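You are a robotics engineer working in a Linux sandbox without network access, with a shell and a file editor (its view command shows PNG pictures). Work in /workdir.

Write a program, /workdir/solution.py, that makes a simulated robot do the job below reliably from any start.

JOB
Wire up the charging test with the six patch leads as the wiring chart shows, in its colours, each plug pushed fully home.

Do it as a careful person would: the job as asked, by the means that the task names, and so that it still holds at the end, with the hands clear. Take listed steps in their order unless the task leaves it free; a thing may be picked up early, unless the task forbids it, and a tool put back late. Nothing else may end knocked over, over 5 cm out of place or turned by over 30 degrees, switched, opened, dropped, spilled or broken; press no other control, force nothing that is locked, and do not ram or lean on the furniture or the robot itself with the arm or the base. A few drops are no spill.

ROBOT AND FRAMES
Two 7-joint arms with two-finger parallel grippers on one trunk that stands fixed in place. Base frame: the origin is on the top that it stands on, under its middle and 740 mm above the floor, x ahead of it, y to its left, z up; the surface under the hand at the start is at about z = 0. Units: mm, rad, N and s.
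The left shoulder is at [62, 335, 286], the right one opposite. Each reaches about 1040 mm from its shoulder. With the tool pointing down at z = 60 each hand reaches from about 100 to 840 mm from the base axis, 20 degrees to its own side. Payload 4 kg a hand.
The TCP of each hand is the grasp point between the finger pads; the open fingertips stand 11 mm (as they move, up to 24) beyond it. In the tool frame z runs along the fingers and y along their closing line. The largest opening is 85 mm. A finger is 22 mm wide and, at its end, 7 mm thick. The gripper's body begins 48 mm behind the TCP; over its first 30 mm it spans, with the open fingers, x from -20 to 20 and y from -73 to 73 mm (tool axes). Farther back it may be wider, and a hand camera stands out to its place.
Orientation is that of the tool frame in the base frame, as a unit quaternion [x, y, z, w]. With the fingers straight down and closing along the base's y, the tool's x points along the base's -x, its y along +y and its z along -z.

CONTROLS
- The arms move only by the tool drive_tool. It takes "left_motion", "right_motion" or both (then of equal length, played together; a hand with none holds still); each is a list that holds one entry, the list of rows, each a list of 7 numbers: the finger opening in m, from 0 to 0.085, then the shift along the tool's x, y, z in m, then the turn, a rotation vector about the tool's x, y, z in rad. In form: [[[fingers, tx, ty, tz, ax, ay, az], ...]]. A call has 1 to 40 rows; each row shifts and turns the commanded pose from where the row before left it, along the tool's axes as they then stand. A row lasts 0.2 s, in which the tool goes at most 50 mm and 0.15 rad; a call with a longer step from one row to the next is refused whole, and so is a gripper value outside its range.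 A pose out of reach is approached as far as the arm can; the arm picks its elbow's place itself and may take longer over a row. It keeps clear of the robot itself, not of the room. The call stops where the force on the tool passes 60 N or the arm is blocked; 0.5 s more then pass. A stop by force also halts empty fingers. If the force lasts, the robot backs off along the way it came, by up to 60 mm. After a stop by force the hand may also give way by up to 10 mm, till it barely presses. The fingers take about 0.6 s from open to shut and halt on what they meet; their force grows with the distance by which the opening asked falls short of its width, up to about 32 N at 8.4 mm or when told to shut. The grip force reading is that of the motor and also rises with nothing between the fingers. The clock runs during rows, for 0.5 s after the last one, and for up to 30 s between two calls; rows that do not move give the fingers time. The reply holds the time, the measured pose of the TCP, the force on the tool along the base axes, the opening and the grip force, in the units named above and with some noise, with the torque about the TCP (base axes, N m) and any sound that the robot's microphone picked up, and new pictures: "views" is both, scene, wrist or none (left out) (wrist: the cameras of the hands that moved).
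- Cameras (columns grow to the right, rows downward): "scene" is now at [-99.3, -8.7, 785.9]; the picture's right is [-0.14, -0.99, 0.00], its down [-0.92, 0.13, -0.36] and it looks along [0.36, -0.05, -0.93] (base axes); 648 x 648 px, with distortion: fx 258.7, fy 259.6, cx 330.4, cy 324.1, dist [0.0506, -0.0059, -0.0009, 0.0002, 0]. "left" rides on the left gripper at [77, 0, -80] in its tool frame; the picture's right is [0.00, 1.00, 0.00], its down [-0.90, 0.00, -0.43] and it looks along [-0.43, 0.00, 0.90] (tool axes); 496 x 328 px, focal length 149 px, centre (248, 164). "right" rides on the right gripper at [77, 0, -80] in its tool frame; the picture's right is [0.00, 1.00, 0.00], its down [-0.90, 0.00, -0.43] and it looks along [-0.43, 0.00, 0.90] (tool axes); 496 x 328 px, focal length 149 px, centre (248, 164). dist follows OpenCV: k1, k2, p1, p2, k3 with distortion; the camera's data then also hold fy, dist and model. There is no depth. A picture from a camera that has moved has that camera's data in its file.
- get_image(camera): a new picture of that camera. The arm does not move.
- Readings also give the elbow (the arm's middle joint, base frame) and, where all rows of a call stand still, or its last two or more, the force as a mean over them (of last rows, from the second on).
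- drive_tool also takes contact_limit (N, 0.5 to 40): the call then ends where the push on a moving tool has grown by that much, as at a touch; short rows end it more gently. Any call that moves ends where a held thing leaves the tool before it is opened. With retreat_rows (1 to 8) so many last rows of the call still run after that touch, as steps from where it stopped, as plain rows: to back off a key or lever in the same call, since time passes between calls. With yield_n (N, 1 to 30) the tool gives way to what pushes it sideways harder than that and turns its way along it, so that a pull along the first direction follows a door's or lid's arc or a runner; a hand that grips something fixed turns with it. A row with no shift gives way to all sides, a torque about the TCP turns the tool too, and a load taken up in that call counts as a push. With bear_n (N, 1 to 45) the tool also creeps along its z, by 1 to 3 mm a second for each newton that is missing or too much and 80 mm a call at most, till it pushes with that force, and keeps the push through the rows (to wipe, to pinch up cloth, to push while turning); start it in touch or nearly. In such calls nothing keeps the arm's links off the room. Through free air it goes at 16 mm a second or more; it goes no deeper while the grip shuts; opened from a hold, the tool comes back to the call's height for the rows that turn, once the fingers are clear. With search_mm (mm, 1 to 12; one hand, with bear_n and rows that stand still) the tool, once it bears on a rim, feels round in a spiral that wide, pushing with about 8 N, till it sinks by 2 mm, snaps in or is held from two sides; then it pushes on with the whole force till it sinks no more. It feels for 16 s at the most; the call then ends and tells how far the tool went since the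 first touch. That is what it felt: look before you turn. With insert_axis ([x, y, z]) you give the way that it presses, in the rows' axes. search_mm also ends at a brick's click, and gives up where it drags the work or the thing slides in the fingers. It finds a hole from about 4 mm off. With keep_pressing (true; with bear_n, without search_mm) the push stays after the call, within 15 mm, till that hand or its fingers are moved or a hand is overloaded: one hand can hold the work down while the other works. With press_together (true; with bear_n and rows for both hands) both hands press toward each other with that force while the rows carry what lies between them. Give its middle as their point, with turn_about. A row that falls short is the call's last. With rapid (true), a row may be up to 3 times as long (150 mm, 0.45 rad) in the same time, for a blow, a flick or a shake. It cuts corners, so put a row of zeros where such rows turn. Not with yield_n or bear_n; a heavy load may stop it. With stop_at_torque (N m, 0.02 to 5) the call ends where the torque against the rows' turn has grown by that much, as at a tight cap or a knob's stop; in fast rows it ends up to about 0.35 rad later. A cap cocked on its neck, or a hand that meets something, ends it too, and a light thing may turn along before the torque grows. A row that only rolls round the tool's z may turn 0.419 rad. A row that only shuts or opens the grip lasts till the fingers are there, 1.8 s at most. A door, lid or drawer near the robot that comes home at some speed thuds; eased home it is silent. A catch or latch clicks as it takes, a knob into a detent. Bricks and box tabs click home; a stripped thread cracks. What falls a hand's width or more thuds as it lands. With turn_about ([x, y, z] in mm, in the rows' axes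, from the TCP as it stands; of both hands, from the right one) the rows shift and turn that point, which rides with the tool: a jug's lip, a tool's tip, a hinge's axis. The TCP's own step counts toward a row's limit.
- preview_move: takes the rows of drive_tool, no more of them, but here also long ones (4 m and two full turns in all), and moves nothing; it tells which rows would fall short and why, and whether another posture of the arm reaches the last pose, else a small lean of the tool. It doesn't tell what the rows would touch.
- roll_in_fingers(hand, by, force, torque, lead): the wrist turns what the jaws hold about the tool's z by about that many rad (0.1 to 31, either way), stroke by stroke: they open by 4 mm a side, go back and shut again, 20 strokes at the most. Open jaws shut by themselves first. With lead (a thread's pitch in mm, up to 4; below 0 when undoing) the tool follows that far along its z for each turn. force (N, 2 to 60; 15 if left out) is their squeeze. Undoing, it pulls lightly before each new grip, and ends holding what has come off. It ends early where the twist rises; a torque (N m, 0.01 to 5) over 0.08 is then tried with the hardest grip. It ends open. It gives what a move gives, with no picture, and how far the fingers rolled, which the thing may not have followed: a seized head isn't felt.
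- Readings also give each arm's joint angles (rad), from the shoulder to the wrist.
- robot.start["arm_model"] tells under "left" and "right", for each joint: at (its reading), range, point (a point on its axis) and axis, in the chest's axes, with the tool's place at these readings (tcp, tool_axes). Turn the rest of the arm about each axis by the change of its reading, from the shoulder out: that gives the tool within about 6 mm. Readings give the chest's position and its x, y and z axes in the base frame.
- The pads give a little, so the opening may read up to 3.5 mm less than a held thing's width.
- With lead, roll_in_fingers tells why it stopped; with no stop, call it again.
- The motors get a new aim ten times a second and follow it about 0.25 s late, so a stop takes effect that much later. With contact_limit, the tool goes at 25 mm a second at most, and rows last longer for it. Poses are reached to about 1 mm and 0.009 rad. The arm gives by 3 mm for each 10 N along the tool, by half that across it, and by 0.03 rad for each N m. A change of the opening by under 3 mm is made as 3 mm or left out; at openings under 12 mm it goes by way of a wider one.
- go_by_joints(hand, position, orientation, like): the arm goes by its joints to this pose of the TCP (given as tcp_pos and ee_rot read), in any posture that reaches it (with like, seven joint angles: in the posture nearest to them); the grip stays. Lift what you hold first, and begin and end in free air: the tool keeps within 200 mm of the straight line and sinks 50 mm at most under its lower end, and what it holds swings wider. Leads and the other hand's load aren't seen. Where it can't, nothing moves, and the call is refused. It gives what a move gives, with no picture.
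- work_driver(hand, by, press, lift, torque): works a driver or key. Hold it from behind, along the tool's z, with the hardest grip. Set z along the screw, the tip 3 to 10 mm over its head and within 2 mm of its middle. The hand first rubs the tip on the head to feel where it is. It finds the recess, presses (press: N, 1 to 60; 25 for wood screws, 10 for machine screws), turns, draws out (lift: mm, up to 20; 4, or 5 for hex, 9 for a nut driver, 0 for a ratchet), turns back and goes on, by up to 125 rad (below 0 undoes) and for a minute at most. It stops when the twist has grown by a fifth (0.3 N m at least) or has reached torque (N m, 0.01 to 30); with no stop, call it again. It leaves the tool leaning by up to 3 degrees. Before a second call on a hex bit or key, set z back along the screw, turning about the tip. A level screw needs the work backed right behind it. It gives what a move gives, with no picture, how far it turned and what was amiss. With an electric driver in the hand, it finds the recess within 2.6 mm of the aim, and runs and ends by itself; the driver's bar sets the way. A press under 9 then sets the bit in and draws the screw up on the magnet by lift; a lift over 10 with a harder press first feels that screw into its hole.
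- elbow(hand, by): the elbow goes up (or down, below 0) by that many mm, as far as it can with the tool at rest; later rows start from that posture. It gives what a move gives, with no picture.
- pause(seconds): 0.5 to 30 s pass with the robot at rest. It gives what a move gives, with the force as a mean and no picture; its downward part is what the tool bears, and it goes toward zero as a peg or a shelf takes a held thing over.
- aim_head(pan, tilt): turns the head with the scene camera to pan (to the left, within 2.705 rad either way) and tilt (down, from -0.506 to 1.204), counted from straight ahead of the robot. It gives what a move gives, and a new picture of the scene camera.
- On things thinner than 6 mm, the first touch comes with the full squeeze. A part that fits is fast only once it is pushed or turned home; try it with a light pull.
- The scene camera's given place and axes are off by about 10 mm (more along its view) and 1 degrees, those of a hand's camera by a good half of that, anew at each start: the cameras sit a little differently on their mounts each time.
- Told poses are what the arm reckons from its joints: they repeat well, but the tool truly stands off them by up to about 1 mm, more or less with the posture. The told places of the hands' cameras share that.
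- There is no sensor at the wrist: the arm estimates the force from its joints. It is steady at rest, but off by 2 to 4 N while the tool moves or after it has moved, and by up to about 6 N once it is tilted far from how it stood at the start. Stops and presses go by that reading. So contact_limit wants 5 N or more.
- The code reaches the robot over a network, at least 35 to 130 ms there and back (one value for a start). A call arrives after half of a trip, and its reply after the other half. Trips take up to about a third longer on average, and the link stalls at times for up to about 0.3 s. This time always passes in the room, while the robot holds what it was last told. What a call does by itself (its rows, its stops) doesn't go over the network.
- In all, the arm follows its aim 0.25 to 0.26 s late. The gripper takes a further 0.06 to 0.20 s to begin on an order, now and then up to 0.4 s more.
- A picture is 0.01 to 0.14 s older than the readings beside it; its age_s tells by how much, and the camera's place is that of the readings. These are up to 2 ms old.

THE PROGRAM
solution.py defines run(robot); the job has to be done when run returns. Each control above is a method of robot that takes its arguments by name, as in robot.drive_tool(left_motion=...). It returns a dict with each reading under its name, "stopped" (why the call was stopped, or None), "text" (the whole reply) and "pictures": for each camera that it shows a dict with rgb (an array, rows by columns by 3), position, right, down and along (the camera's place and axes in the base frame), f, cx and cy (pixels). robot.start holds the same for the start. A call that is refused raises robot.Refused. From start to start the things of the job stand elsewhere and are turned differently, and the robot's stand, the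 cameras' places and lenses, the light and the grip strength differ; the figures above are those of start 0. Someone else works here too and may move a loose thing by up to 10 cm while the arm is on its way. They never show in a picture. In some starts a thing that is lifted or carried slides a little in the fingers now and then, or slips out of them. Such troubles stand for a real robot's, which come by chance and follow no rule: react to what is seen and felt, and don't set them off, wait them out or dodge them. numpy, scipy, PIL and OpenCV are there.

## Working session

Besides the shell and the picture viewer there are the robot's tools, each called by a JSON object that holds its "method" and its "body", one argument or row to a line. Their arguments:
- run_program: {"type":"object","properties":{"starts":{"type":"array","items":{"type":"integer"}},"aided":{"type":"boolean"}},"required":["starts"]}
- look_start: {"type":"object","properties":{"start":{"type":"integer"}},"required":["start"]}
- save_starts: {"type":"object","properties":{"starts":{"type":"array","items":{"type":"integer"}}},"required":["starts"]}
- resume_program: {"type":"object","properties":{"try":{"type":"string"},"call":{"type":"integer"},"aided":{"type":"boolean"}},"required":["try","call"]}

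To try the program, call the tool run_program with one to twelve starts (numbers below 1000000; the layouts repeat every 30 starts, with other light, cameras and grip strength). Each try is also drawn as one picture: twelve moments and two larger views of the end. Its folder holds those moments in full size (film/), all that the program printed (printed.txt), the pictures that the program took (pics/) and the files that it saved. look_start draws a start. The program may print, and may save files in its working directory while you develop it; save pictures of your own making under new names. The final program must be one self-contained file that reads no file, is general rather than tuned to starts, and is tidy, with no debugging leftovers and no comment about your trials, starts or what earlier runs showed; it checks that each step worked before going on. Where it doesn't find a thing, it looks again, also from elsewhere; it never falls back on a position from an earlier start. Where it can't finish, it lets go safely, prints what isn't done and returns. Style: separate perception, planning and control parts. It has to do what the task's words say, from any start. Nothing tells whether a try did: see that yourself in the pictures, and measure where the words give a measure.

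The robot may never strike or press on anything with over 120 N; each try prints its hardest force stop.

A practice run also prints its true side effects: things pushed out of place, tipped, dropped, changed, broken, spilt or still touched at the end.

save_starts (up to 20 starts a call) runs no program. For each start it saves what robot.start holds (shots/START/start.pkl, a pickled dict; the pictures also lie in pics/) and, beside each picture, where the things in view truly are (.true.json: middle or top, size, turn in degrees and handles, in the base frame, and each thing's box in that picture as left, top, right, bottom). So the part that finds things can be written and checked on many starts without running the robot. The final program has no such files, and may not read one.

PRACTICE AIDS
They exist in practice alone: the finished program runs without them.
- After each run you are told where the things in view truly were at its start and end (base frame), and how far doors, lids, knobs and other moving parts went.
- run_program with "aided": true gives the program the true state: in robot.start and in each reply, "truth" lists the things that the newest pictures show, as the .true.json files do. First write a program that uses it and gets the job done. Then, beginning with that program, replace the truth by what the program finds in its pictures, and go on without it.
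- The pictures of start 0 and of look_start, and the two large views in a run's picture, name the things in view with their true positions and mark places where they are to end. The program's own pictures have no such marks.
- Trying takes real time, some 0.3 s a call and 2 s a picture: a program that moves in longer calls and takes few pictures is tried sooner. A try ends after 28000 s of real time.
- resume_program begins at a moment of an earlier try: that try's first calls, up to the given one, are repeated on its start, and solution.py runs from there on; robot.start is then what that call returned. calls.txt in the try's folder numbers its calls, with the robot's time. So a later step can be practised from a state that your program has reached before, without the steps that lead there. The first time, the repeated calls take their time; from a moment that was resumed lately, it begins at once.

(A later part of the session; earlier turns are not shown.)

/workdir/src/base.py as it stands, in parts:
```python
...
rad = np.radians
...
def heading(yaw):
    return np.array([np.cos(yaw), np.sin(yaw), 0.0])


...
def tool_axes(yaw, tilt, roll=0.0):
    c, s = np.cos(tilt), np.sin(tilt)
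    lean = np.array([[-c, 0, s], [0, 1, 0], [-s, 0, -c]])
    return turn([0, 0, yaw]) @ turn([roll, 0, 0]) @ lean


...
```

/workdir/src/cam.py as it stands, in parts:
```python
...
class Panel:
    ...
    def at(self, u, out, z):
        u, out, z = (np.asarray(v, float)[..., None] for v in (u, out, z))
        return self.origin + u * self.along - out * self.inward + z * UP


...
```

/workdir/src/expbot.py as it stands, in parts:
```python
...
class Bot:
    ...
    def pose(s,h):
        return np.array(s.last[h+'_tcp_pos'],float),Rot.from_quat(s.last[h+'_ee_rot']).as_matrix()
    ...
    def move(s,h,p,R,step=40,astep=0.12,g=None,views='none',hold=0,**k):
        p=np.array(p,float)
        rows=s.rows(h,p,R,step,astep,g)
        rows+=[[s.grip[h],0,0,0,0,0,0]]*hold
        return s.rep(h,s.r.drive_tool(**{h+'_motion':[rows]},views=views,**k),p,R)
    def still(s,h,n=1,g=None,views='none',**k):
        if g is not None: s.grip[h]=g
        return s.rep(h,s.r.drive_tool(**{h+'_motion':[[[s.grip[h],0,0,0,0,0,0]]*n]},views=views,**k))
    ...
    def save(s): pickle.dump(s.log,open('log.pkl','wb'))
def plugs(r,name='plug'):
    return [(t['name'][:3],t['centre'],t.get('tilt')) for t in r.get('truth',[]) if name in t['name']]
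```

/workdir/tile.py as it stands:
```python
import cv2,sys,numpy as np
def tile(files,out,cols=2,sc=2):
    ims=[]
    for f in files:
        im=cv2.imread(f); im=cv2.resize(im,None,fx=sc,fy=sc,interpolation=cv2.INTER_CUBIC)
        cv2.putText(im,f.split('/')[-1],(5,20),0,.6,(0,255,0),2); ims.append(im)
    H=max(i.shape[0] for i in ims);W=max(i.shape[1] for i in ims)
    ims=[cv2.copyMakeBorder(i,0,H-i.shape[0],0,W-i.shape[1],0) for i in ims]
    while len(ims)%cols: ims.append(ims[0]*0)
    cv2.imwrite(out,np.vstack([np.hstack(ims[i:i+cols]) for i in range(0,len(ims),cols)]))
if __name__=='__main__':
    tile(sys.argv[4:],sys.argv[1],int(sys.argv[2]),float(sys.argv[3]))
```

View /workdir/view/a.png

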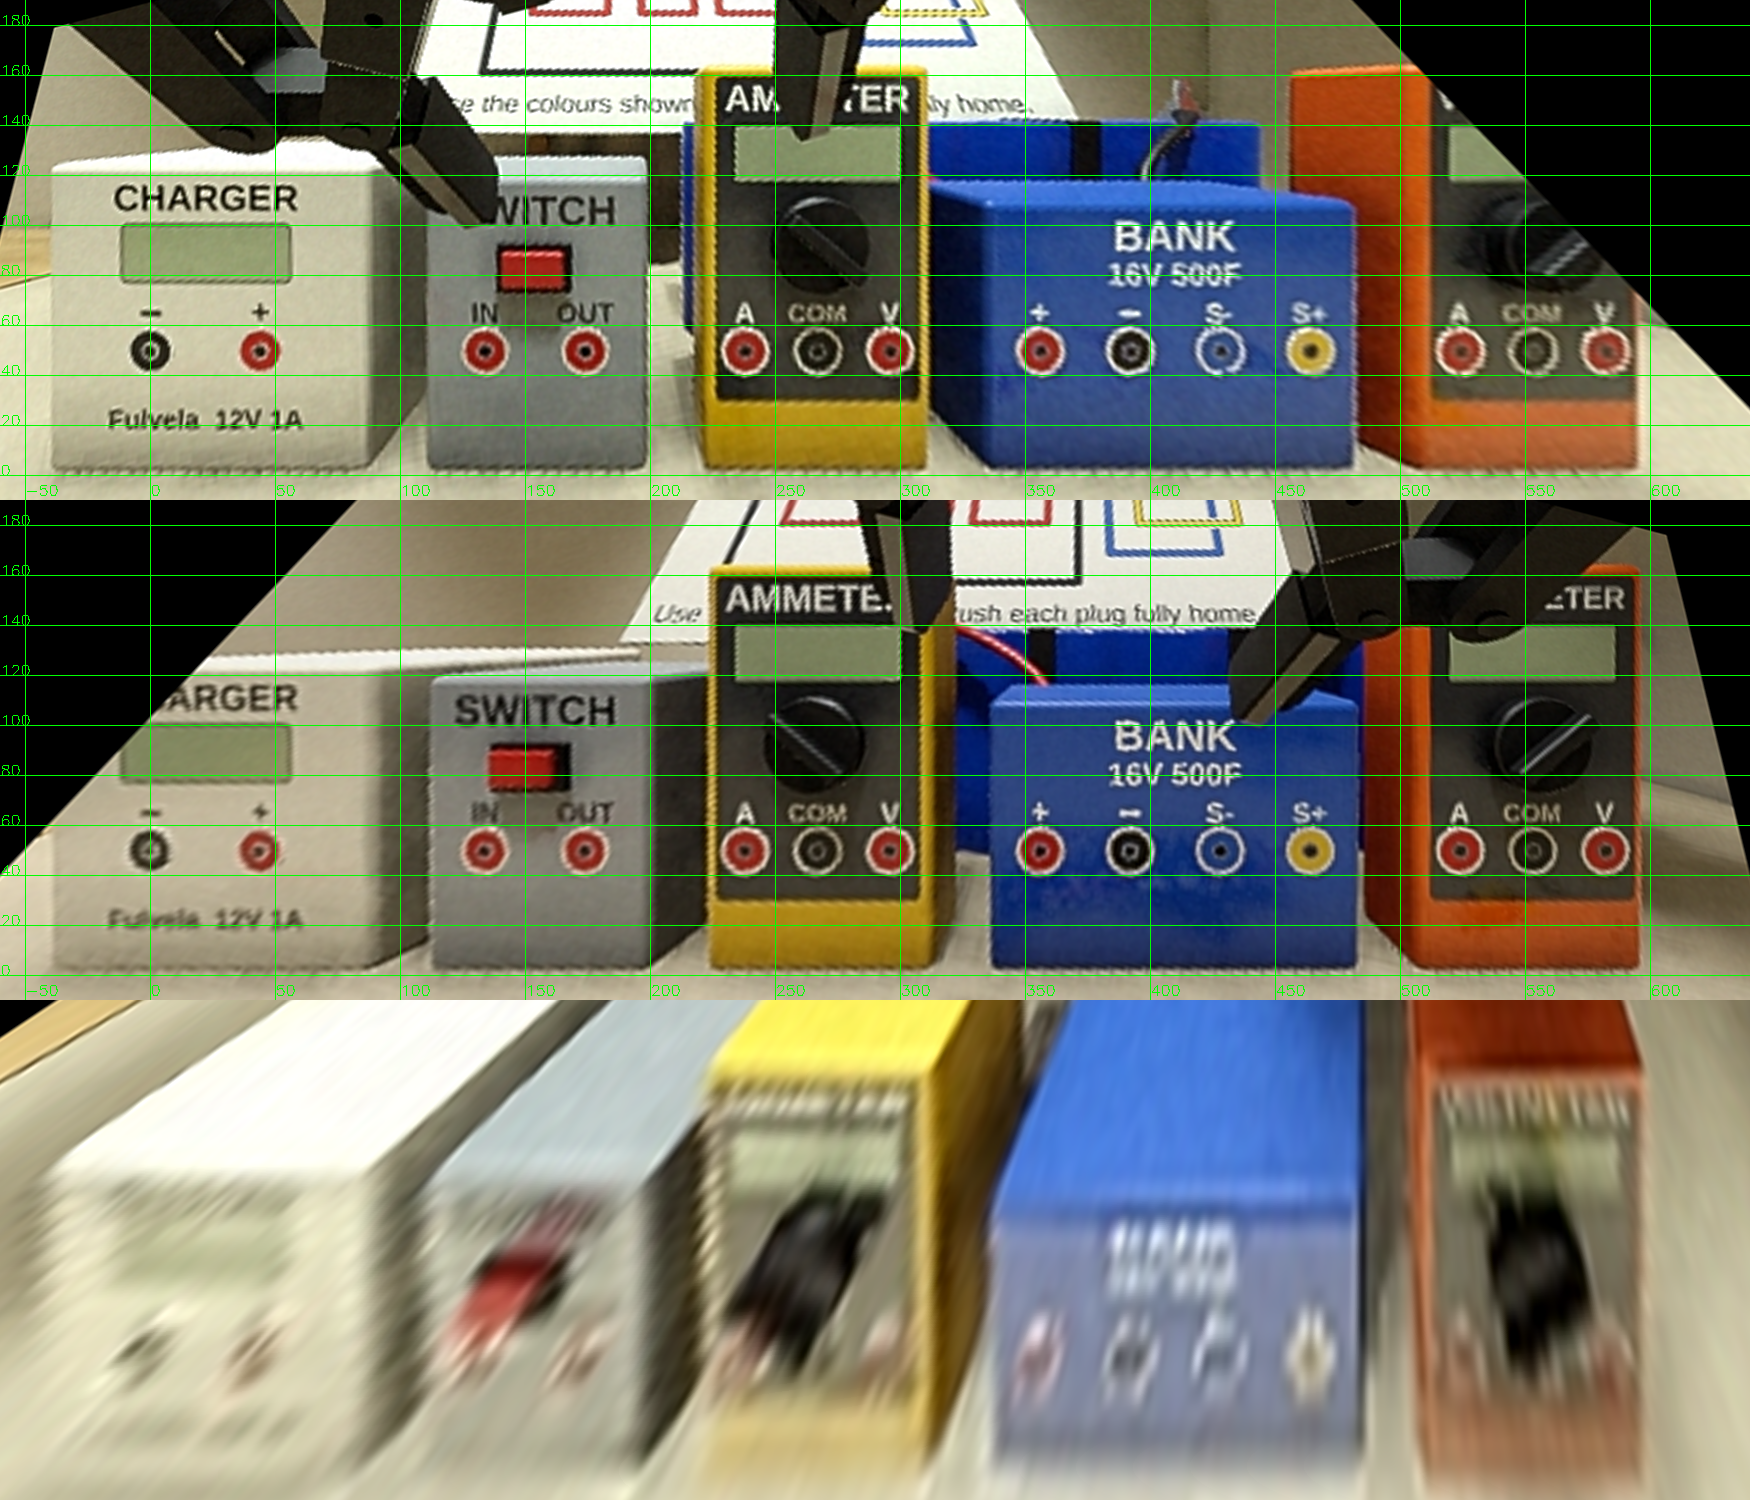

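```bash
cd /workdir; cat > exp2.py <<'E'
def run(robot):
    b=Bot(robot)
    panel=Panel(417.333,215.051,0.002,49.841)
    h='left';t=rad(22)
    c=np.array([319,-130,0.]);yaw=rad(82)
    R=tool_axes(yaw,t)
    corner=c-14.5*heading(yaw)
    tcp=corner-R@[11,0,24]
    b.move(h,tcp+[0,0,120],R,g=0.026,views='wrist')
    b.move(h,tcp+[0,0,30],R,views='wrist')
    b.move(h,tcp+[0,0,6],R,hold=2,views='wrist')
    b.move(h,tcp+[0,0,-6],R,step=1,contact_limit=5)
    b.still(h,3)
    b.still(h,1,g=0.0,views='wrist')
    b.still(h,3)
    print(plugs(b.last)[4:6])
    p,_=b.pose(h)
    b.move(h,p+[0,0,44],R,step=10,views='wrist')
    print(plugs(b.last)[4:6])
    grip=R.T@(c+[0,0,6]+30*heading(yaw)-p)   # tip in tool
    print('tip in tool',grip)
    R2=tool_axes(panel.yaw,t)
    s=panel.sockets[7]
    b.move(h,s-panel.inward*50-R2@grip,R2,step=15,astep=.08,views='both')
    print(plugs(b.last)[4:6])
    b.move(h,s-panel.inward*8-R2@grip,R2,step=10,views='both',hold=2)
    print(plugs(b.last)[4:6])
    b.move(h,s-panel.inward*4-R2@grip,R2,step=10,hold=2)
    b.move(h,s+panel.inward*24-R2@grip,R2,step=1.5,contact_limit=6,views='both')
    print(plugs(b.last)[4:6])
    b.still(h,3)
    b.save()
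E
cat src/base.py src/cam.py src/expbot.py exp2.py > solution.py
```

```text
(no output)
```

{"method": "resume_program", "body": {
  "try": "runs/005_start0",
  "call": 20,
  "aided": true
}}

```text
start 0: the program ran to its end; ended at 81 s after 13 calls; force stops 0; side effects: rig red3 lead a is still touched; picture: runs/006_start0/film.png
truly, at the start (base frame, mm): red patch lead middle [150.0, 208.0, 3.0]; red banana plug middle [113.0, 125.0, 6.0], turned 8.0 degrees; red banana plug middle [157.0, 117.0, 6.0], turned 156.0 degrees; red patch lead middle [314.0, 248.0, 3.0]; red banana plug middle [258.0, 177.0, 6.0], turned -7.0 degrees; red banana plug middle [298.0, 159.0, 6.0], turned 141.0 degrees; red patch lead middle [329.0, -221.0, 3.0]; red banana plug middle [319.0, -130.0, 6.0], turned 33.0 degrees; red banana plug middle [362.0, -136.0, 6.0], turned 142.0 degrees; black patch lead middle [64.0, -157.0, 2.0]; black banana plug middle [133.0, -4.0, 6.0], turned -25.0 degrees; black banana plug middle [170.0, -27.0, 6.0], turned -26.0 degrees; yellow patch lead middle [326.0, -430.0, 3.0]; yellow banana plug middle [339.0, -340.0, 6.0], turned 134.0 degrees; yellow banana plug middle [380.0, -357.0, 6.0], turned 12.0 degrees; blue patch lead middle [217.0, -407.0, 3.0]
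truly, at the end (base frame, mm): red patch lead middle [150.0, 208.0, 3.0]; red banana plug middle [113.0, 125.0, 6.0], turned 8.0 degrees; red banana plug middle [157.0, 117.0, 6.0], turned 156.0 degrees; red patch lead middle [314.0, 248.0, 3.0]; red banana plug middle [258.0, 177.0, 6.0], turned -7.0 degrees; red banana plug middle [298.0, 159.0, 6.0], turned 141.0 degrees; red patch lead middle [310.0, -155.0, 24.0]; red banana plug middle [401.0, -141.0, 50.0], turned 52.0 degrees; red banana plug middle [391.0, -142.0, 6.0], turned 116.0 degrees; black patch lead middle [64.0, -157.0, 2.0]; black banana plug middle [133.0, -4.0, 6.0], turned -25.0 degrees; black banana plug middle [170.0, -27.0, 6.0], turned -26.0 degrees; yellow patch lead middle [326.0, -430.0, 3.0]; yellow banana plug middle [339.0, -340.0, 6.0], turned 134.0 degrees; yellow banana plug middle [380.0, -357.0, 6.0], turned 12.0 degrees; blue patch lead middle [217.0, -407.0, 3.0]
ft t 63.7 at [ 317.5 -143.6   26.4] err [ 0.3 -0.4  6. ] 0.0024 stopped in row 10 (left hand): the force on the tool changed by as much as was asked; the commanded pose now lies on the row's line, as far along as the tool got q [ 1.08  1.1  -0.24  1.06  0.4   1.37  0.33] F [0.7, -0.5, 0.1] g 25.6 0.0
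     ["stopped in row 10 (left hand): the force on the tool changed by as much as was asked; the commanded pose now lies on the row's line, as far along as the tool got"]
5 left t 64.9 at [ 317.5 -143.6   26.4] err None None None q [ 1.08  1.1  -0.24  1.06  0.4   1.37  0.33] F [0.6, -0.4, -0.4] g 25.6 0.3
6 left t 66.1 at [ 317.3 -143.8   26.9] err None None None q [ 1.08  1.1  -0.24  1.06  0.4   1.37  0.33] F [-0.3, -0.4, 0.4] g 12.0 31.9
7 left t 67.3 at [ 317.4 -143.8   26.9] err None None None q [ 1.08  1.1  -0.24  1.06  0.4   1.37  0.33] F [-0.3, -0.7, 0.5] g 12.0 31.9
[('red', [319.0, -130.0, 6.0], 90), ('red', [362.0, -136.0, 6.0], 90)]
8 left t 68.9 at [ 317.3 -143.6   70.8] err [-0.1  0.2 -0.1] 0.0079 None q [ 1.08  1.04 -0.25  1.02  0.38  1.46  0.36] F [1.2, 0.3, -0.9] g 12.0 31.4
[('red', [318.0, -130.0, 50.0], 91), ('red', [365.0, -136.0, 6.0], 90)]
tip in tool [-32.86   0.34  35.82]
9 left t 73.1 at [ 324.3 -141.3   70.7] err [ 0.1  0.2 -0. ] 0.0049 None q [ 1.    0.8  -0.42  1.66  0.95  0.87  1.16] F [0.3, 0.5, 0.5] g 12.0 31.7
[('red', [337.0, -141.0, 50.0], 90), ('red', [351.0, -141.0, 6.0], 90)]
10 left t 75.1 at [ 366.4 -140.7   70.5] err [ 0.2  0.7 -0.2] 0.0048 None q [ 0.93  0.82 -0.42  1.61  0.95  0.85  1.25] F [-0.8, -0.3, -0.5] g 12.0 31.4
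[('red', [379.0, -141.0, 50.0], 90), ('red', [377.0, -142.0, 6.0], 90)]
11 left t 76.3 at [ 370.1 -141.4   70.8] err [-0.1 -0.   0.1] 0.0044 None q [ 0.92  0.83 -0.42  1.6   0.95  0.86  1.26] F [-0.8, -0.5, 0.1] g 12.0 32.0
12 left t 79.9 at [ 387.7 -141.4   70.8] err [-10.5  -0.1   0.1] 0.0062 stopped in row 15 (left hand): the force on the tool changed by as much as was asked; the commanded pose now lies on the row's line, as far along as the tool got q [ 0.9   0.84 -0.42  1.57  0.94  0.87  1.3 ] F [-0.4, -0.3, 1.5] g 12.0 31.7
     ["stopped in row 15 (left hand): the force on the tool changed by as much as was asked; the commanded pose now lies on the row's line, as far along as the tool got"]
[('red', [401.0, -141.0, 50.0], 90), ('red', [391.0, -142.0, 6.0], 90)]
13 left t 81.2 at [ 387.7 -141.4   70.7] err None None None q [ 0.9   0.84 -0.42  1.57  0.94  0.87  1.3 ] F [0.5, 0.0, 1.7] g 12.0 31.5
```

```bash
cd /workdir; head -5 runs/006_start0/printed.txt | cut -c1-250; ls runs/006_start0/pics/*.png; python3 tile.py view/a.png 3 1.3 runs/006_start0/pics/*left.png;  python3 -c "
import cv2
a=cv2.imread('view/a.png');cv2.imwrite('view/a.png',a[::-1,::-1])"
```

```text
1 left t 58.6 at [ 317.7 -142.8  146.1] err [ 0.5  0.4 -0.3] 0.0026 None q [ 1.07  0.95 -0.26  0.96  0.37  1.61  0.39] F [1.4, -1.9, -0.8] g 25.6 0.1
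2 left t 59.9 at [ 317.3 -143.3   56. ] err [ 0.1 -0.1 -0.4] 0.0024 None q [ 1.08  1.06 -0.24  1.04  0.39  1.42  0.34] F [1.0, -1.1, 0.4] g 25.6 0.1
3 left t 61.1 at [ 316.6 -142.5   33. ] err [-0.6  0.7  0.6] 0.0024 None q [ 1.08  1.09 -0.24  1.06  0.39  1.38  0.33] F [1.0, -0.7, -1.3] g 25.6 0.1
4 left t 63.7 at [ 317.5 -143.6   26.4] err [ 0.3 -0.4  6. ] 0.0024 stopped in row 10 (left hand): the force on the tool changed by as much as was asked; the commanded pose now lies on the row's line, as far along as the tool got q [ 1.08  1.1  -0.24
     ["stopped in row 10 (left hand): the force on the tool changed by as much as was asked; the commanded pose now lies on the row's line, as far along as the tool got"]
runs/006_start0/pics/028_left.png
runs/006_start0/pics/030_left.png
runs/006_start0/pics/031_left.png
runs/006_start0/pics/032_left.png
runs/006_start0/pics/036_left.png
runs/006_start0/pics/039_left.png
runs/006_start0/pics/040_left.png
runs/006_start0/pics/040_scene.png
runs/006_start0/pics/041_left.png
runs/006_start0/pics/041_scene.png
runs/006_start0/pics/043_left.png
runs/006_start0/pics/043_scene.png
```

View /workdir/view/a.png

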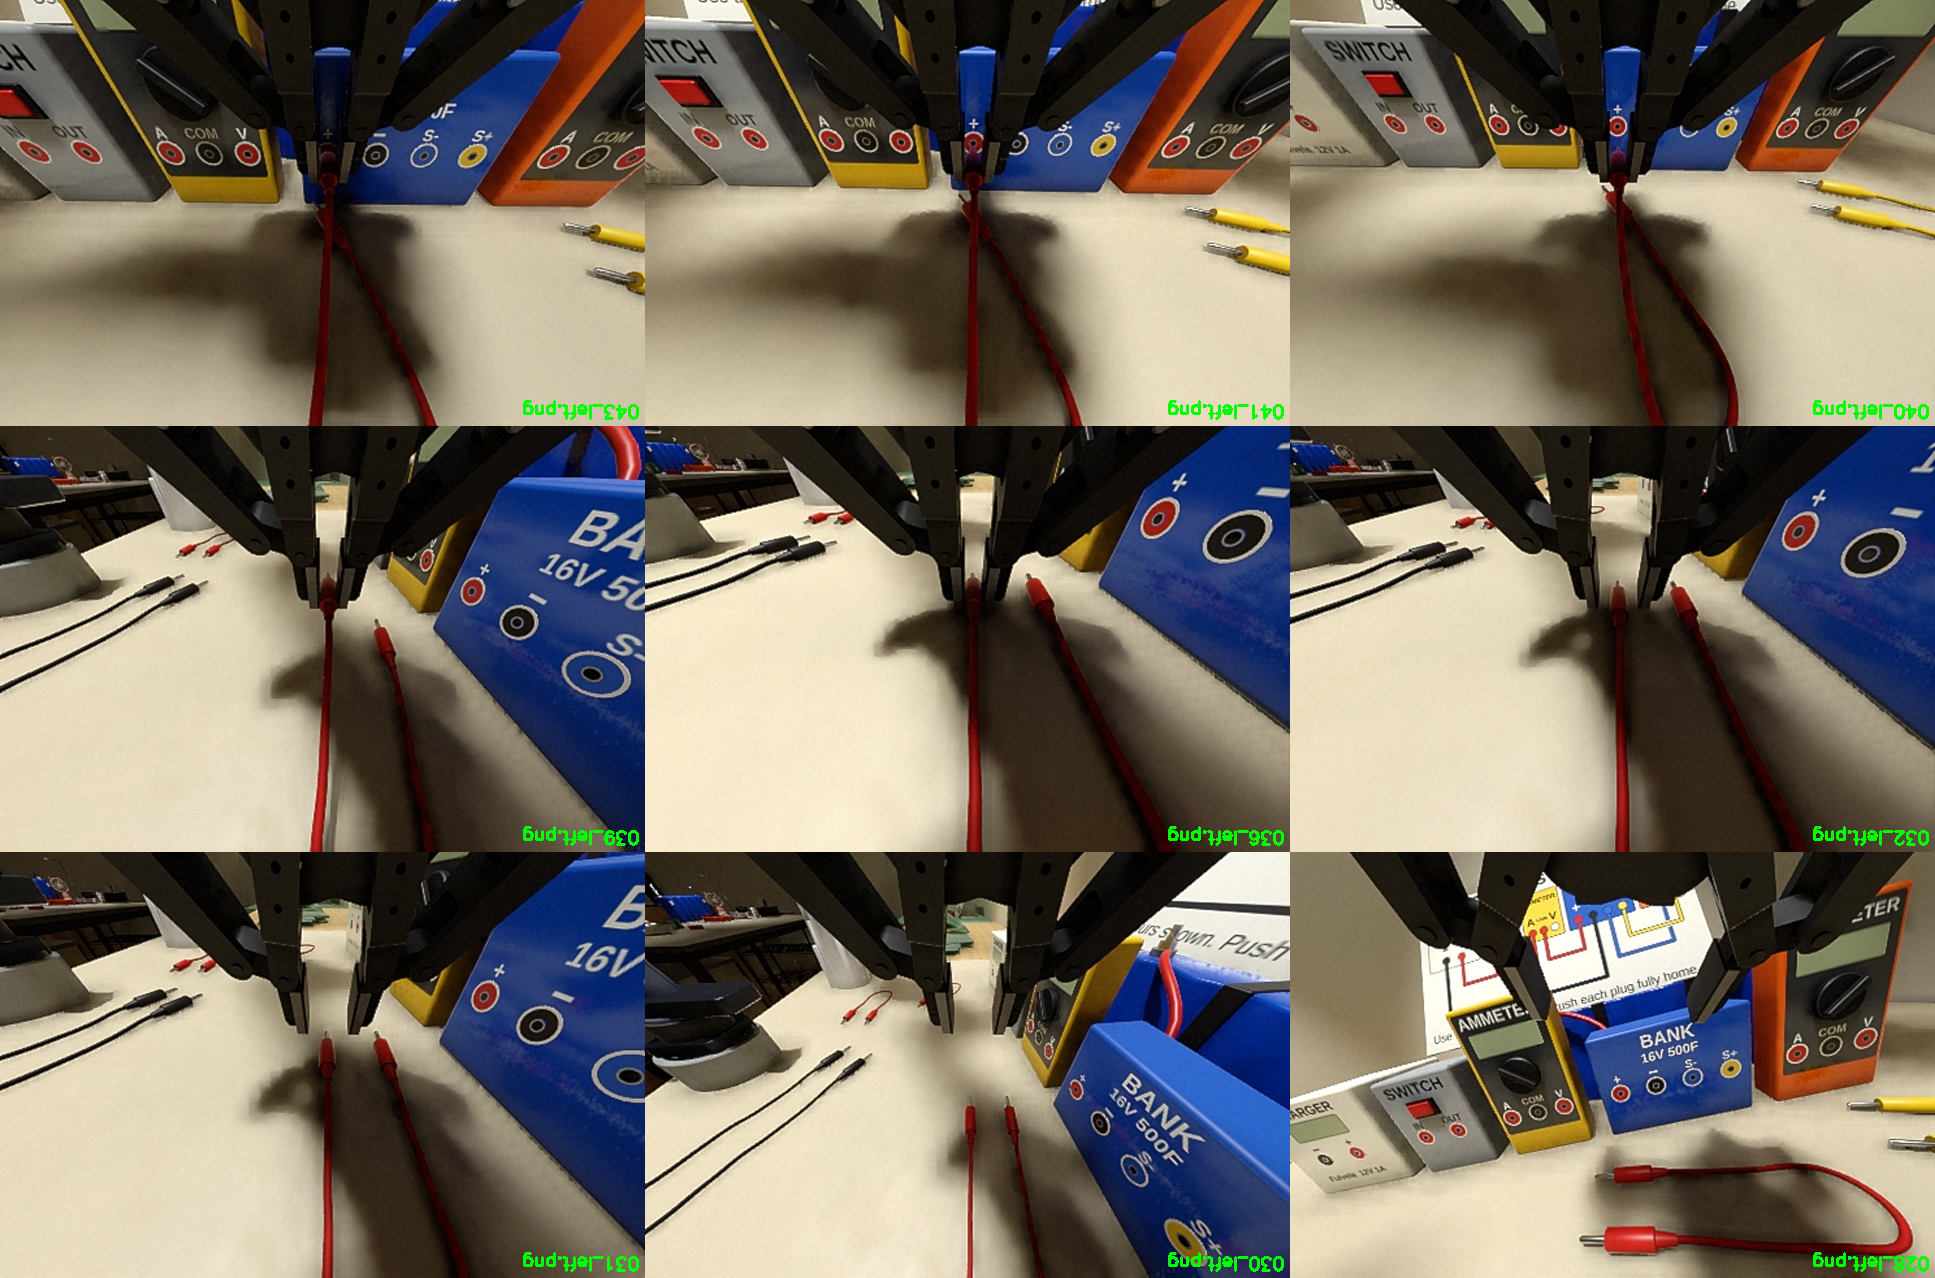

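```bash
cd /workdir; cat runs/006_start0/calls.txt | tail -15; cat > exp2.py <<'E'
def run(robot):
    b=Bot(robot)
    panel=Panel(417.333,215.051,0.002,49.841)
    h='left';t=rad(22)
    p,R=b.pose(h)
    for lim in (10,15,20,30):
        p,R=b.pose(h)
        b.move(h,p+panel.inward*16,R,step=.5,contact_limit=lim,views='wrist')
        print(plugs(b.last)[4:6])
    for d in (2,2,2):
        p,R=b.pose(h)
        b.move(h,p+panel.inward*d,R,step=.5,hold=3)
    p,R=b.pose(h)
    b.still(h,1,g=.022)
    b.move(h,p+[-10,0,60],R,step=10,views='wrist')
    print(plugs(b.last)[4:6])
    b.move(h,panel.at(450,130,60),tool_axes(rad(60),rad(20)),views='wrist',g=.085)
    b.move(h,panel.at(380,80,120),tool_axes(rad(0),rad(0)),views='wrist')
    b.save()
E
cat src/base.py src/cam.py src/expbot.py exp2.py > solution.py
```

```text
19 53.2 s drive_tool
20 55.5 s drive_tool
21 58.6 s drive_tool
22 59.9 s drive_tool
23 61.1 s drive_tool
24 63.7 s drive_tool
25 64.9 s drive_tool
26 66.1 s drive_tool
27 67.3 s drive_tool
28 68.9 s drive_tool
29 73.1 s drive_tool
30 75.1 s drive_tool
31 76.3 s drive_tool
32 79.9 s drive_tool
33 81.2 s drive_tool
```

{"method": "resume_program", "body": {
  "try": "runs/006_start0",
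  "call": 33,
  "aided": true
}}

```text
start 0: the program ran to its end; ended at 118 s after 11 calls; force stops 0; side effects: none; picture: runs/007_start0/film.png
truly, at the start (base frame, mm): red patch lead middle [150.0, 208.0, 3.0]; red banana plug middle [113.0, 125.0, 6.0], turned 8.0 degrees; red banana plug middle [157.0, 117.0, 6.0], turned 156.0 degrees; red patch lead middle [314.0, 248.0, 3.0]; red banana plug middle [258.0, 177.0, 6.0], turned -7.0 degrees; red banana plug middle [298.0, 159.0, 6.0], turned 141.0 degrees; red patch lead middle [329.0, -221.0, 3.0]; red banana plug middle [319.0, -130.0, 6.0], turned 33.0 degrees; red banana plug middle [362.0, -136.0, 6.0], turned 142.0 degrees; black patch lead middle [64.0, -157.0, 2.0]; black banana plug middle [133.0, -4.0, 6.0], turned -25.0 degrees; black banana plug middle [170.0, -27.0, 6.0], turned -26.0 degrees; yellow patch lead middle [326.0, -430.0, 3.0]; yellow banana plug middle [339.0, -340.0, 6.0], turned 134.0 degrees; yellow banana plug middle [380.0, -357.0, 6.0], turned 12.0 degrees; blue patch lead middle [217.0, -407.0, 3.0]
truly, at the end (base frame, mm): red patch lead middle [150.0, 208.0, 3.0]; red banana plug middle [113.0, 125.0, 6.0], turned 8.0 degrees; red banana plug middle [157.0, 117.0, 6.0], turned 156.0 degrees; red patch lead middle [314.0, 248.0, 3.0]; red banana plug middle [258.0, 177.0, 6.0], turned -7.0 degrees; red banana plug middle [298.0, 159.0, 6.0], turned 141.0 degrees; red patch lead middle [313.0, -154.0, 26.0]; red banana plug middle [406.0, -141.0, 50.0], turned 59.0 degrees; red banana plug middle [391.0, -142.0, 6.0], turned 117.0 degrees; black patch lead middle [64.0, -157.0, 2.0]; black banana plug middle [133.0, -4.0, 6.0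], turned -25.0 degrees; black banana plug middle [170.0, -27.0, 6.0], turned -26.0 degrees; yellow patch lead middle [326.0, -430.0, 3.0]; yellow banana plug middle [339.0, -340.0, 6.0], turned 134.0 degrees; yellow banana plug middle [380.0, -357.0, 6.0], turned 12.0 degrees; blue patch lead middle [217.0, -407.0, 3.0]
 91), ('red', [391.0, -142.0, 6.0], 90)]
2 left t 90.7 at [ 393.4 -141.2   70.3] err [-11.5   0.2   0.1] 0.0045 stopped in row 24 (left hand): the force on the tool changed by as much as was asked; the commanded pose now lies on the row's line, as far along as the tool got q [ 0.88  0.85 -0.43  1.55  0.94  0.87  1.33] F [-2.7, 0.3, 0.0] g 12.0 31.5
     ['heard: snap', "stopped in row 24 (left hand): the force on the tool changed by as much as was asked; the commanded pose now lies on the row's line, as far along as the tool got"]
[('red', [406.0, -141.0, 50.0], 91), ('red', [391.0, -142.0, 6.0], 90)]
3 left t 96.0 at [ 393.6 -141.2   70.6] err [-15.8  -0.    0.3] 0.0092 stopped in row 24 (left hand): the force on the tool changed by as much as was asked; the commanded pose now lies on the row's line, as far along as the tool got q [ 0.88  0.85 -0.43  1.54  0.93  0.88  1.34] F [-3.1, 0.4, 0.3] g 12.0 32.1
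     ["stopped in row 24 (left hand): the force on the tool changed by as much as was asked; the commanded pose now lies on the row's line, as far along as the tool got"]
[('red', [406.0, -141.0, 50.0], 90), ('red', [391.0, -142.0, 6.0], 90)]
4 left t 103.0 at [ 395.1 -141.4   69.8] err [-14.5  -0.2  -0.8] 0.0202 None q [ 0.86  0.85 -0.45  1.53  0.91  0.89  1.38] F [-23.8, 7.5, 5.6] g 12.0 32.2
[('red', [406.0, -141.0, 50.0], 91), ('red', [391.0, -142.0, 6.0], 90)]
5 left t 105.0 at [ 396.1 -141.4   69.5] err [-1.  -0.  -0.3] 0.002 None q [ 0.86  0.86 -0.45  1.53  0.91  0.89  1.38] F [-25.2, 8.4, 5.0] g 12.0 31.3
6 left t 107.0 at [ 397.3 -141.3   68.8] err [-0.8  0.1 -0.7] 0.0031 None q [ 0.85  0.86 -0.45  1.52  0.91  0.89  1.39] F [-27.0, 9.2, 5.2] g 12.0 31.8
7 left t 109.0 at [ 397.6 -141.3   68.7] err [-1.7 -0.  -0.1] 0.0049 None q [ 0.85  0.86 -0.45  1.52  0.9   0.89  1.39] F [-30.2, 10.8, 6.3] g 12.0 31.9
8 left t 110.6 at [ 397.6 -141.2   68.9] err None None None q [ 0.85  0.86 -0.45  1.52  0.9   0.89  1.39] F [-1.2, 0.5, 0.6] g 21.6 0.1
9 left t 112.7 at [ 399.5 -141.8  126.1] err [11.9 -0.5 -2.6] 0.0234 None q [ 0.84  0.77 -0.49  1.49  0.85  0.98  1.45] F [-8.0, 0.2, -3.2] g 21.6 0.0
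[('red', [406.0, -141.0, 50.0], 90), ('red', [391.0, -142.0, 6.0], 90)]
10 left t 115.2 at [ 294.6 -235.1   61.8] err [6.4 0.1 1.8] 0.0181 None q [ 1.22  1.17 -0.3   0.76  0.52  1.52  0.62] F [0.2, -0.1, 0.2] g 85.2 0.1
11 left t 117.9 at [ 338.8 -164.3  120.7] err [0.7 0.8 0.7] 0.0066 None q [ 0.71  0.89 -0.69  1.3   0.57  1.15  1.69] F [1.6, -0.7, 0.2] g 85.2 0.0
```

```bash
cd /workdir; D=$(ls -d runs/* | tail -1); cut -c1-420 $D/printed.txt | grep -v '^     \["stopped' | sed 's/the commanded pose now.*got//; s/q \[[^]]*\]//'; python3 tile.py view/a.png 3 1.3 $D/pics/*left.png;  python3 -c "
import cv2
a=cv2.imread('view/a.png');cv2.imwrite('view/a.png',a[::-1,::-1])"
```

```text
1 left t 85.2 at [ 388.9 -141.4   70.2] err [-14.9  -0.1  -0.5] 0.0085 stopped in row 17 (left hand): the force on the tool changed by as much as was asked;   F [-0.9, 0.1, 1.6] g 12.0 31.6
[('red', [402.0, -141.0, 50.0], 91), ('red', [391.0, -142.0, 6.0], 90)]
2 left t 90.7 at [ 393.4 -141.2   70.3] err [-11.5   0.2   0.1] 0.0045 stopped in row 24 (left hand): the force on the tool changed by as much as was asked;   F [-2.7, 0.3, 0.0] g 12.0 31.5
     ['heard: snap', "stopped in row 24 (left hand): the force on the tool changed by as much as was asked; "]
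[('red', [406.0, -141.0, 50.0], 91), ('red', [391.0, -142.0, 6.0], 90)]
3 left t 96.0 at [ 393.6 -141.2   70.6] err [-15.8  -0.    0.3] 0.0092 stopped in row 24 (left hand): the force on the tool changed by as much as was asked;   F [-3.1, 0.4, 0.3] g 12.0 32.1
[('red', [406.0, -141.0, 50.0], 90), ('red', [391.0, -142.0, 6.0], 90)]
4 left t 103.0 at [ 395.1 -141.4   69.8] err [-14.5  -0.2  -0.8] 0.0202 None  F [-23.8, 7.5, 5.6] g 12.0 32.2
[('red', [406.0, -141.0, 50.0], 91), ('red', [391.0, -142.0, 6.0], 90)]
5 left t 105.0 at [ 396.1 -141.4   69.5] err [-1.  -0.  -0.3] 0.002 None  F [-25.2, 8.4, 5.0] g 12.0 31.3
6 left t 107.0 at [ 397.3 -141.3   68.8] err [-0.8  0.1 -0.7] 0.0031 None  F [-27.0, 9.2, 5.2] g 12.0 31.8
7 left t 109.0 at [ 397.6 -141.3   68.7] err [-1.7 -0.  -0.1] 0.0049 None  F [-30.2, 10.8, 6.3] g 12.0 31.9
8 left t 110.6 at [ 397.6 -141.2   68.9] err None None None  F [-1.2, 0.5, 0.6] g 21.6 0.1
9 left t 112.7 at [ 399.5 -141.8  126.1] err [11.9 -0.5 -2.6] 0.0234 None  F [-8.0, 0.2, -3.2] g 21.6 0.0
[('red', [406.0, -141.0, 50.0], 90), ('red', [391.0, -142.0, 6.0], 90)]
10 left t 115.2 at [ 294.6 -235.1   61.8] err [6.4 0.1 1.8] 0.0181 None  F [0.2, -0.1, 0.2] g 85.2 0.1
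11 left t 117.9 at [ 338.8 -164.3  120.7] err [0.7 0.8 0.7] 0.0066 None  F [1.6, -0.7, 0.2] g 85.2 0.0
```

View /workdir/view/a.png

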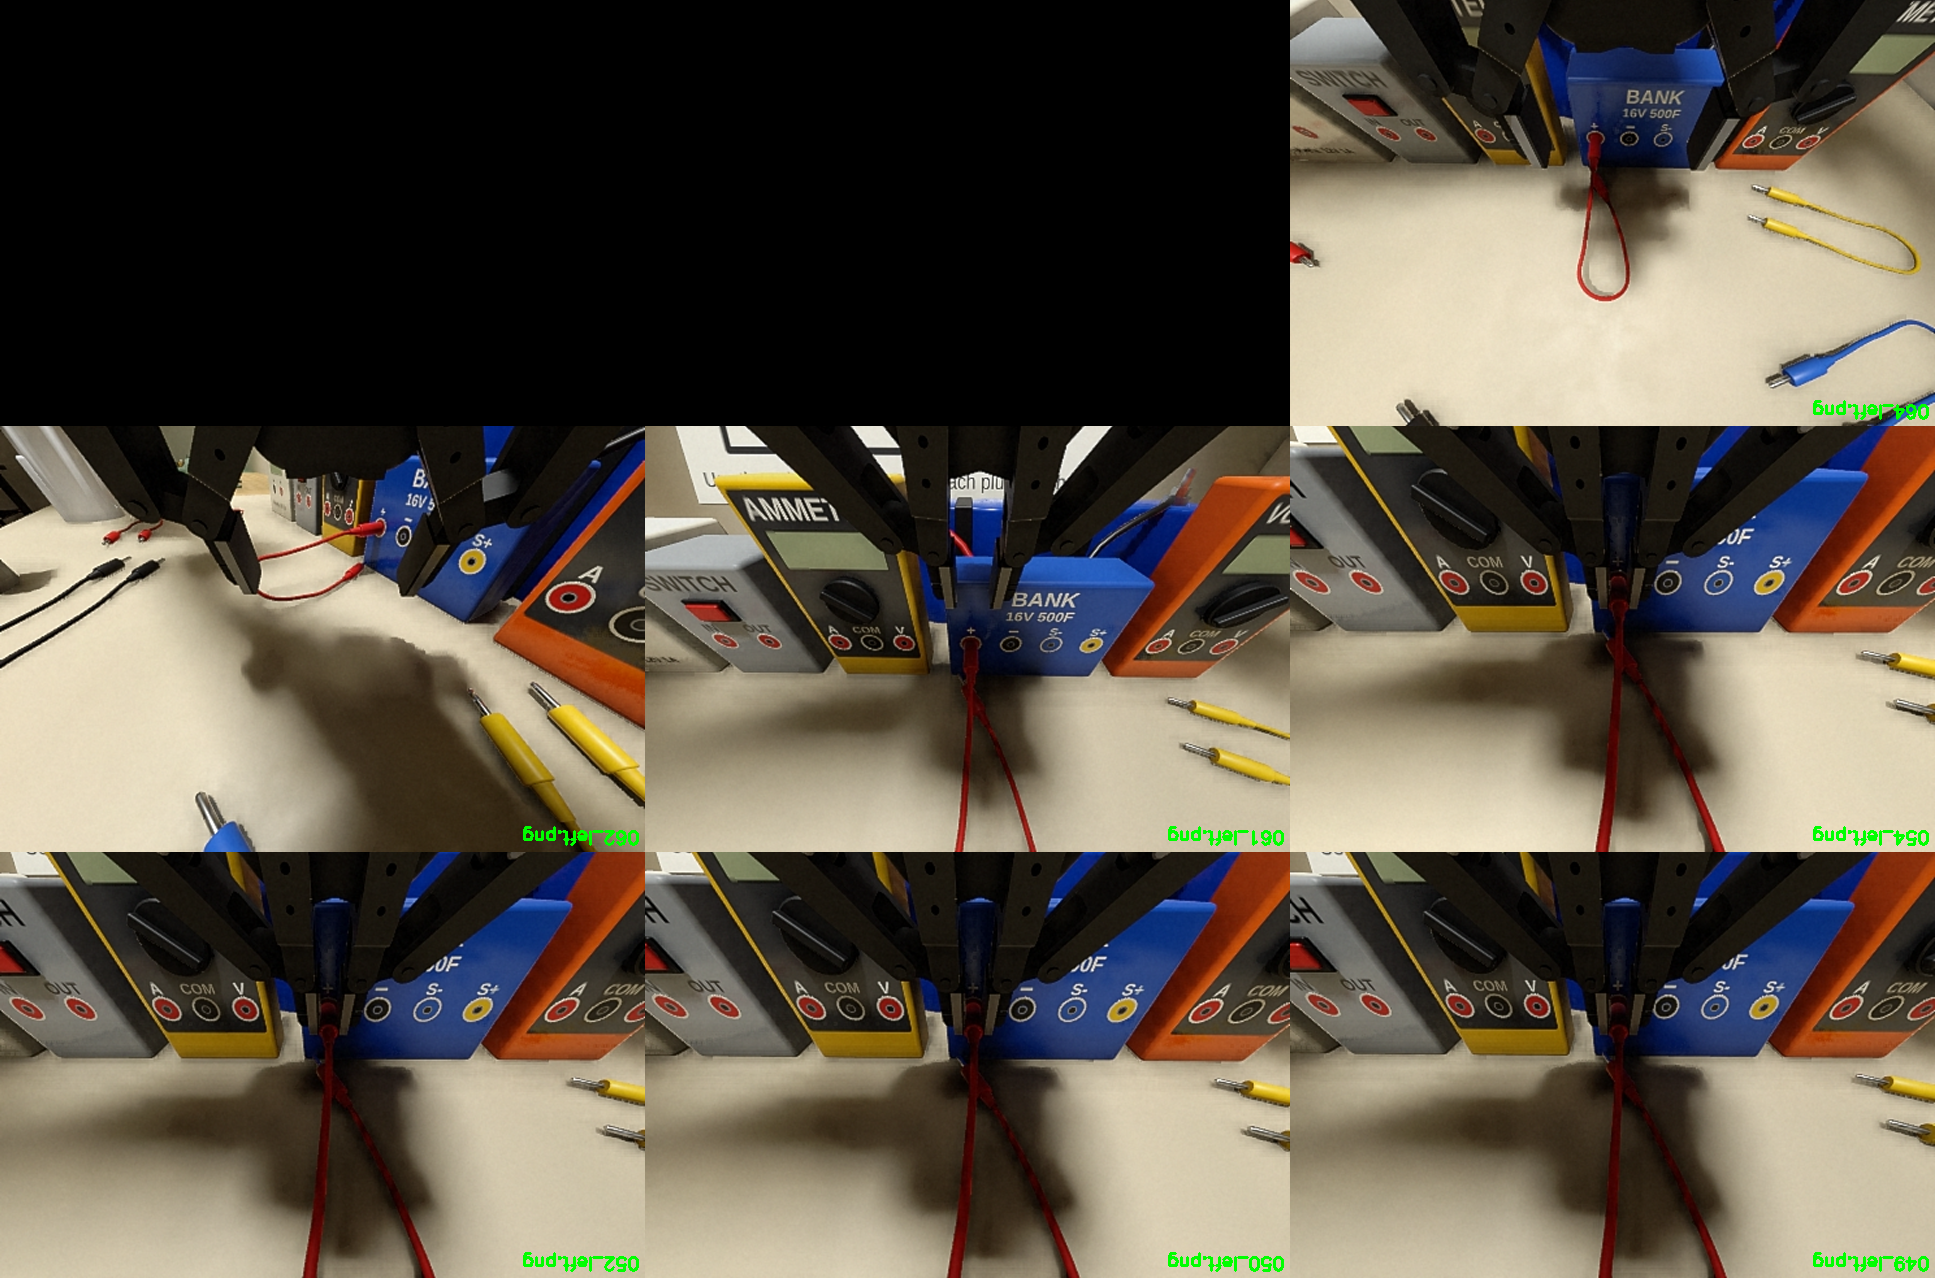

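```bash
cd /workdir; cat > exp2.py <<'E'
def run(robot):
    b=Bot(robot)
    h='left';t=rad(22)
    p,R=b.pose(h)
    def show():
        T=b.last['truth'];a,c=[np.array(T[i]['centre']) for i in (7,8)]
        print('      second-first',c-a,'tilts',T[7]['tilt'],T[8]['tilt'],T[6]['corners'])
    def mv(p,yaw,roll=0,**k):
        b.move(h,p,tool_axes(rad(yaw),t,rad(roll)),step=15,astep=.08,views='wrist',**k);show()
    mv([300,-100,110],82)
    mv([280,-100,200],82)
    mv([280,-100,200],0)
    mv([280,-100,120],0)
    mv([280,-100,70],0)
    mv([280,-100,35],0)
    mv([280,-50,35],0)
    mv([280,0,35],0)
    mv([280,60,35],0)
    mv([280,60,70],0)
    mv([370,60,70],0)
    mv([280,60,70],0)
    mv([280,-60,70],0)
    mv([280,60,70],0)
    mv([280,60,70],0,25)
    b.save()
E
cat src/base.py src/cam.py src/expbot.py exp2.py > solution.py
cat > last.sh <<'E'
cd /workdir; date; D=$(ls -d runs/* | tail -1); cut -c1-420 $D/printed.txt | grep -v '^     \["stopped' | sed 's/the commanded pose now.*got//; s/q \[[^]]*\]//'; python3 tile.py view/a.png ${1:-4} ${2:-1} $(ls -r $D/pics/*${3:-left}.png);  python3 -c "
import cv2
a=cv2.imread('view/a.png');cv2.imwrite('view/a.png',a[::-1,::-1])"
E
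```

```text
(no output)
```

{"method": "resume_program", "body": {
  "try": "runs/006_start0",
  "call": 27,
  "aided": true
}}

```text
start 0: the program ran to its end; ended at 96 s after 15 calls; force stops 0; side effects: rig red3 lead a is still touched; picture: runs/008_start0/film.png
truly, at the start (base frame, mm): red patch lead middle [150.0, 208.0, 3.0]; red banana plug middle [113.0, 125.0, 6.0], turned 8.0 degrees; red banana plug middle [157.0, 117.0, 6.0], turned 156.0 degrees; red patch lead middle [314.0, 248.0, 3.0]; red banana plug middle [258.0, 177.0, 6.0], turned -7.0 degrees; red banana plug middle [298.0, 159.0, 6.0], turned 141.0 degrees; red patch lead middle [329.0, -221.0, 3.0]; red banana plug middle [319.0, -130.0, 6.0], turned 33.0 degrees; red banana plug middle [362.0, -136.0, 6.0], turned 142.0 degrees; black patch lead middle [64.0, -157.0, 2.0]; black banana plug middle [133.0, -4.0, 6.0], turned -25.0 degrees; black banana plug middle [170.0, -27.0, 6.0], turned -26.0 degrees; yellow patch lead middle [326.0, -430.0, 3.0]; yellow banana plug middle [339.0, -340.0, 6.0], turned 134.0 degrees; yellow banana plug middle [380.0, -357.0, 6.0], turned 12.0 degrees; blue patch lead middle [217.0, -407.0, 3.0]
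truly, at the end (base frame, mm): red patch lead middle [150.0, 208.0, 3.0]; red banana plug middle [113.0, 125.0, 6.0], turned 8.0 degrees; red banana plug middle [157.0, 117.0, 6.0], turned 156.0 degrees; red patch lead middle [314.0, 248.0, 3.0]; red banana plug middle [258.0, 177.0, 6.0], turned -7.0 degrees; red banana plug middle [298.0, 159.0, 6.0], turned 141.0 degrees; red patch lead middle [206.0, 29.0, 19.0]; red banana plug middle [293.0, 69.0, 51.0], turned 90.0 degrees; red banana plug middle [278.0, -55.0, 6.0], turned 54.0 degrees; black patch lead middle [64.0, -157.0, 2.0]; black banana plug middle [133.0, -4.0, 6.0], turned -25.0 degrees; black banana plug middle [170.0, -27.0, 6.0], turned -29.0 degrees; yellow patch lead middle [326.0, -430.0, 3.0]; yellow banana plug middle [339.0, -340.0, 6.0], turned 134.0 degrees; yellow banana plug middle [380.0, -357.0, 6.0], turned 12.0 degrees; blue patch lead middle [217.0, -407.0, 3.0]
.2  0.2] 0.0084 None q [ 1.06  0.73 -0.35  2.03  1.16  0.67  0.79] F [0.3, -1.5, -0.1] g 12.0 32.2
      second-first [  5. -75.  -8.] tilts 90 90 [[270.0, -122.0, 6.0], [265.0, -50.0, 14.0], [162.0, -69.0, 2.0], [167.0, -108.0, 2.0]]
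8 left t 82.7 at [280.2  -0.2  34.9] err [ 0.2 -0.2 -0.1] 0.0033 None q [ 1.04  0.67 -0.3   2.19  1.3   0.57  0.66] F [-0.2, -1.1, 0.3] g 12.0 31.3
      second-first [   6. -122.   -8.] tilts 90 90 [[273.0, -113.0, 6.0], [265.0, 0.0, 14.0], [173.0, -36.0, 2.0], [174.0, -80.0, 2.0]]
9 left t 84.3 at [280.4  59.8  35.7] err [ 0.4 -0.2  0.7] 0.0057 None q [ 1.01  0.62 -0.24  2.36  1.52  0.49  0.46] F [-0.4, -1.2, -0.1] g 12.0 31.7
      second-first [   9. -157.   -9.] tilts 90 90 [[280.0, -79.0, 6.0], [265.0, 60.0, 15.0], [179.0, 15.0, 2.0], [190.0, -28.0, 2.0]]
10 left t 85.5 at [279.7  60.   69.8] err [-0.3  0.  -0.2] 0.0048 None q [ 0.99  0.51 -0.27  2.35  1.28  0.52  0.72] F [0.1, -0.2, 0.3] g 12.0 31.8
      second-first [ -16. -120.  -43.] tilts 90 90 [[265.0, 60.0, 49.0], [166.0, 48.0, 14.0], [165.0, 10.0, 2.0], [254.0, -44.0, 6.0]]
11 left t 87.5 at [370.8  59.5  70.6] err [ 0.8 -0.5  0.6] 0.01 None q [ 0.77  0.55 -0.24  2.21  1.25  0.47  1.01] F [-1.1, -0.3, 0.6] g 12.0 32.0
      second-first [-102. -118.  -44.] tilts 91 90 [[356.0, 59.0, 49.0], [256.0, 90.0, 17.0], [235.0, 60.0, 3.0], [272.0, -33.0, 6.0]]
12 left t 89.6 at [279.2  61.5  70. ] err [-0.8  1.5  0. ] 0.0033 None q [ 0.98  0.51 -0.29  2.35  1.28  0.52  0.71] F [-0.2, 0.2, 1.1] g 12.0 31.1
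      second-first [ -12. -119.  -43.] tilts 90 90 [[264.0, 62.0, 49.0], [166.0, 51.0, 14.0], [168.0, 13.0, 2.0], [257.0, -40.0, 6.0]]
13 left t 92.0 at [279.2 -60.7  70.2] err [-0.8 -0.7  0.2] 0.013 None q [ 1.03  0.66 -0.4   1.98  1.03  0.73  0.95] F [-1.5, 0.8, 0.1] g 12.0 32.2
      second-first [-15.  -2. -43.] tilts 90 90 [[264.0, -61.0, 49.0], [168.0, 5.0, 33.0], [162.0, -1.0, 16.0], [264.0, -61.0, 49.0]]
14 left t 94.4 at [279.6  60.3  70.7] err [-0.4  0.3  0.7] 0.0073 None q [ 1.    0.51 -0.27  2.35  1.28  0.52  0.71] F [-1.0, -1.4, 0.7] g 12.0 32.4
      second-first [ -14. -117.  -44.] tilts 91 90 [[265.0, 60.0, 50.0], [167.0, 48.0, 15.0], [165.0, 10.0, 3.0], [255.0, -43.0, 6.0]]
15 left t 96.2 at [279.8  59.8  70.1] err [-0.2 -0.2  0.1] 0.0014 None q [ 1.04  0.73 -0.38  1.99  0.84  1.05  1.19] F [-0.3, -0.3, 1.0] g 12.0 32.0
      second-first [ -15. -124.  -45.] tilts 90 90 [[265.0, 69.0, 51.0], [166.0, 54.0, 19.0], [168.0, 18.0, 3.0], [255.0, -39.0, 6.0]]
```

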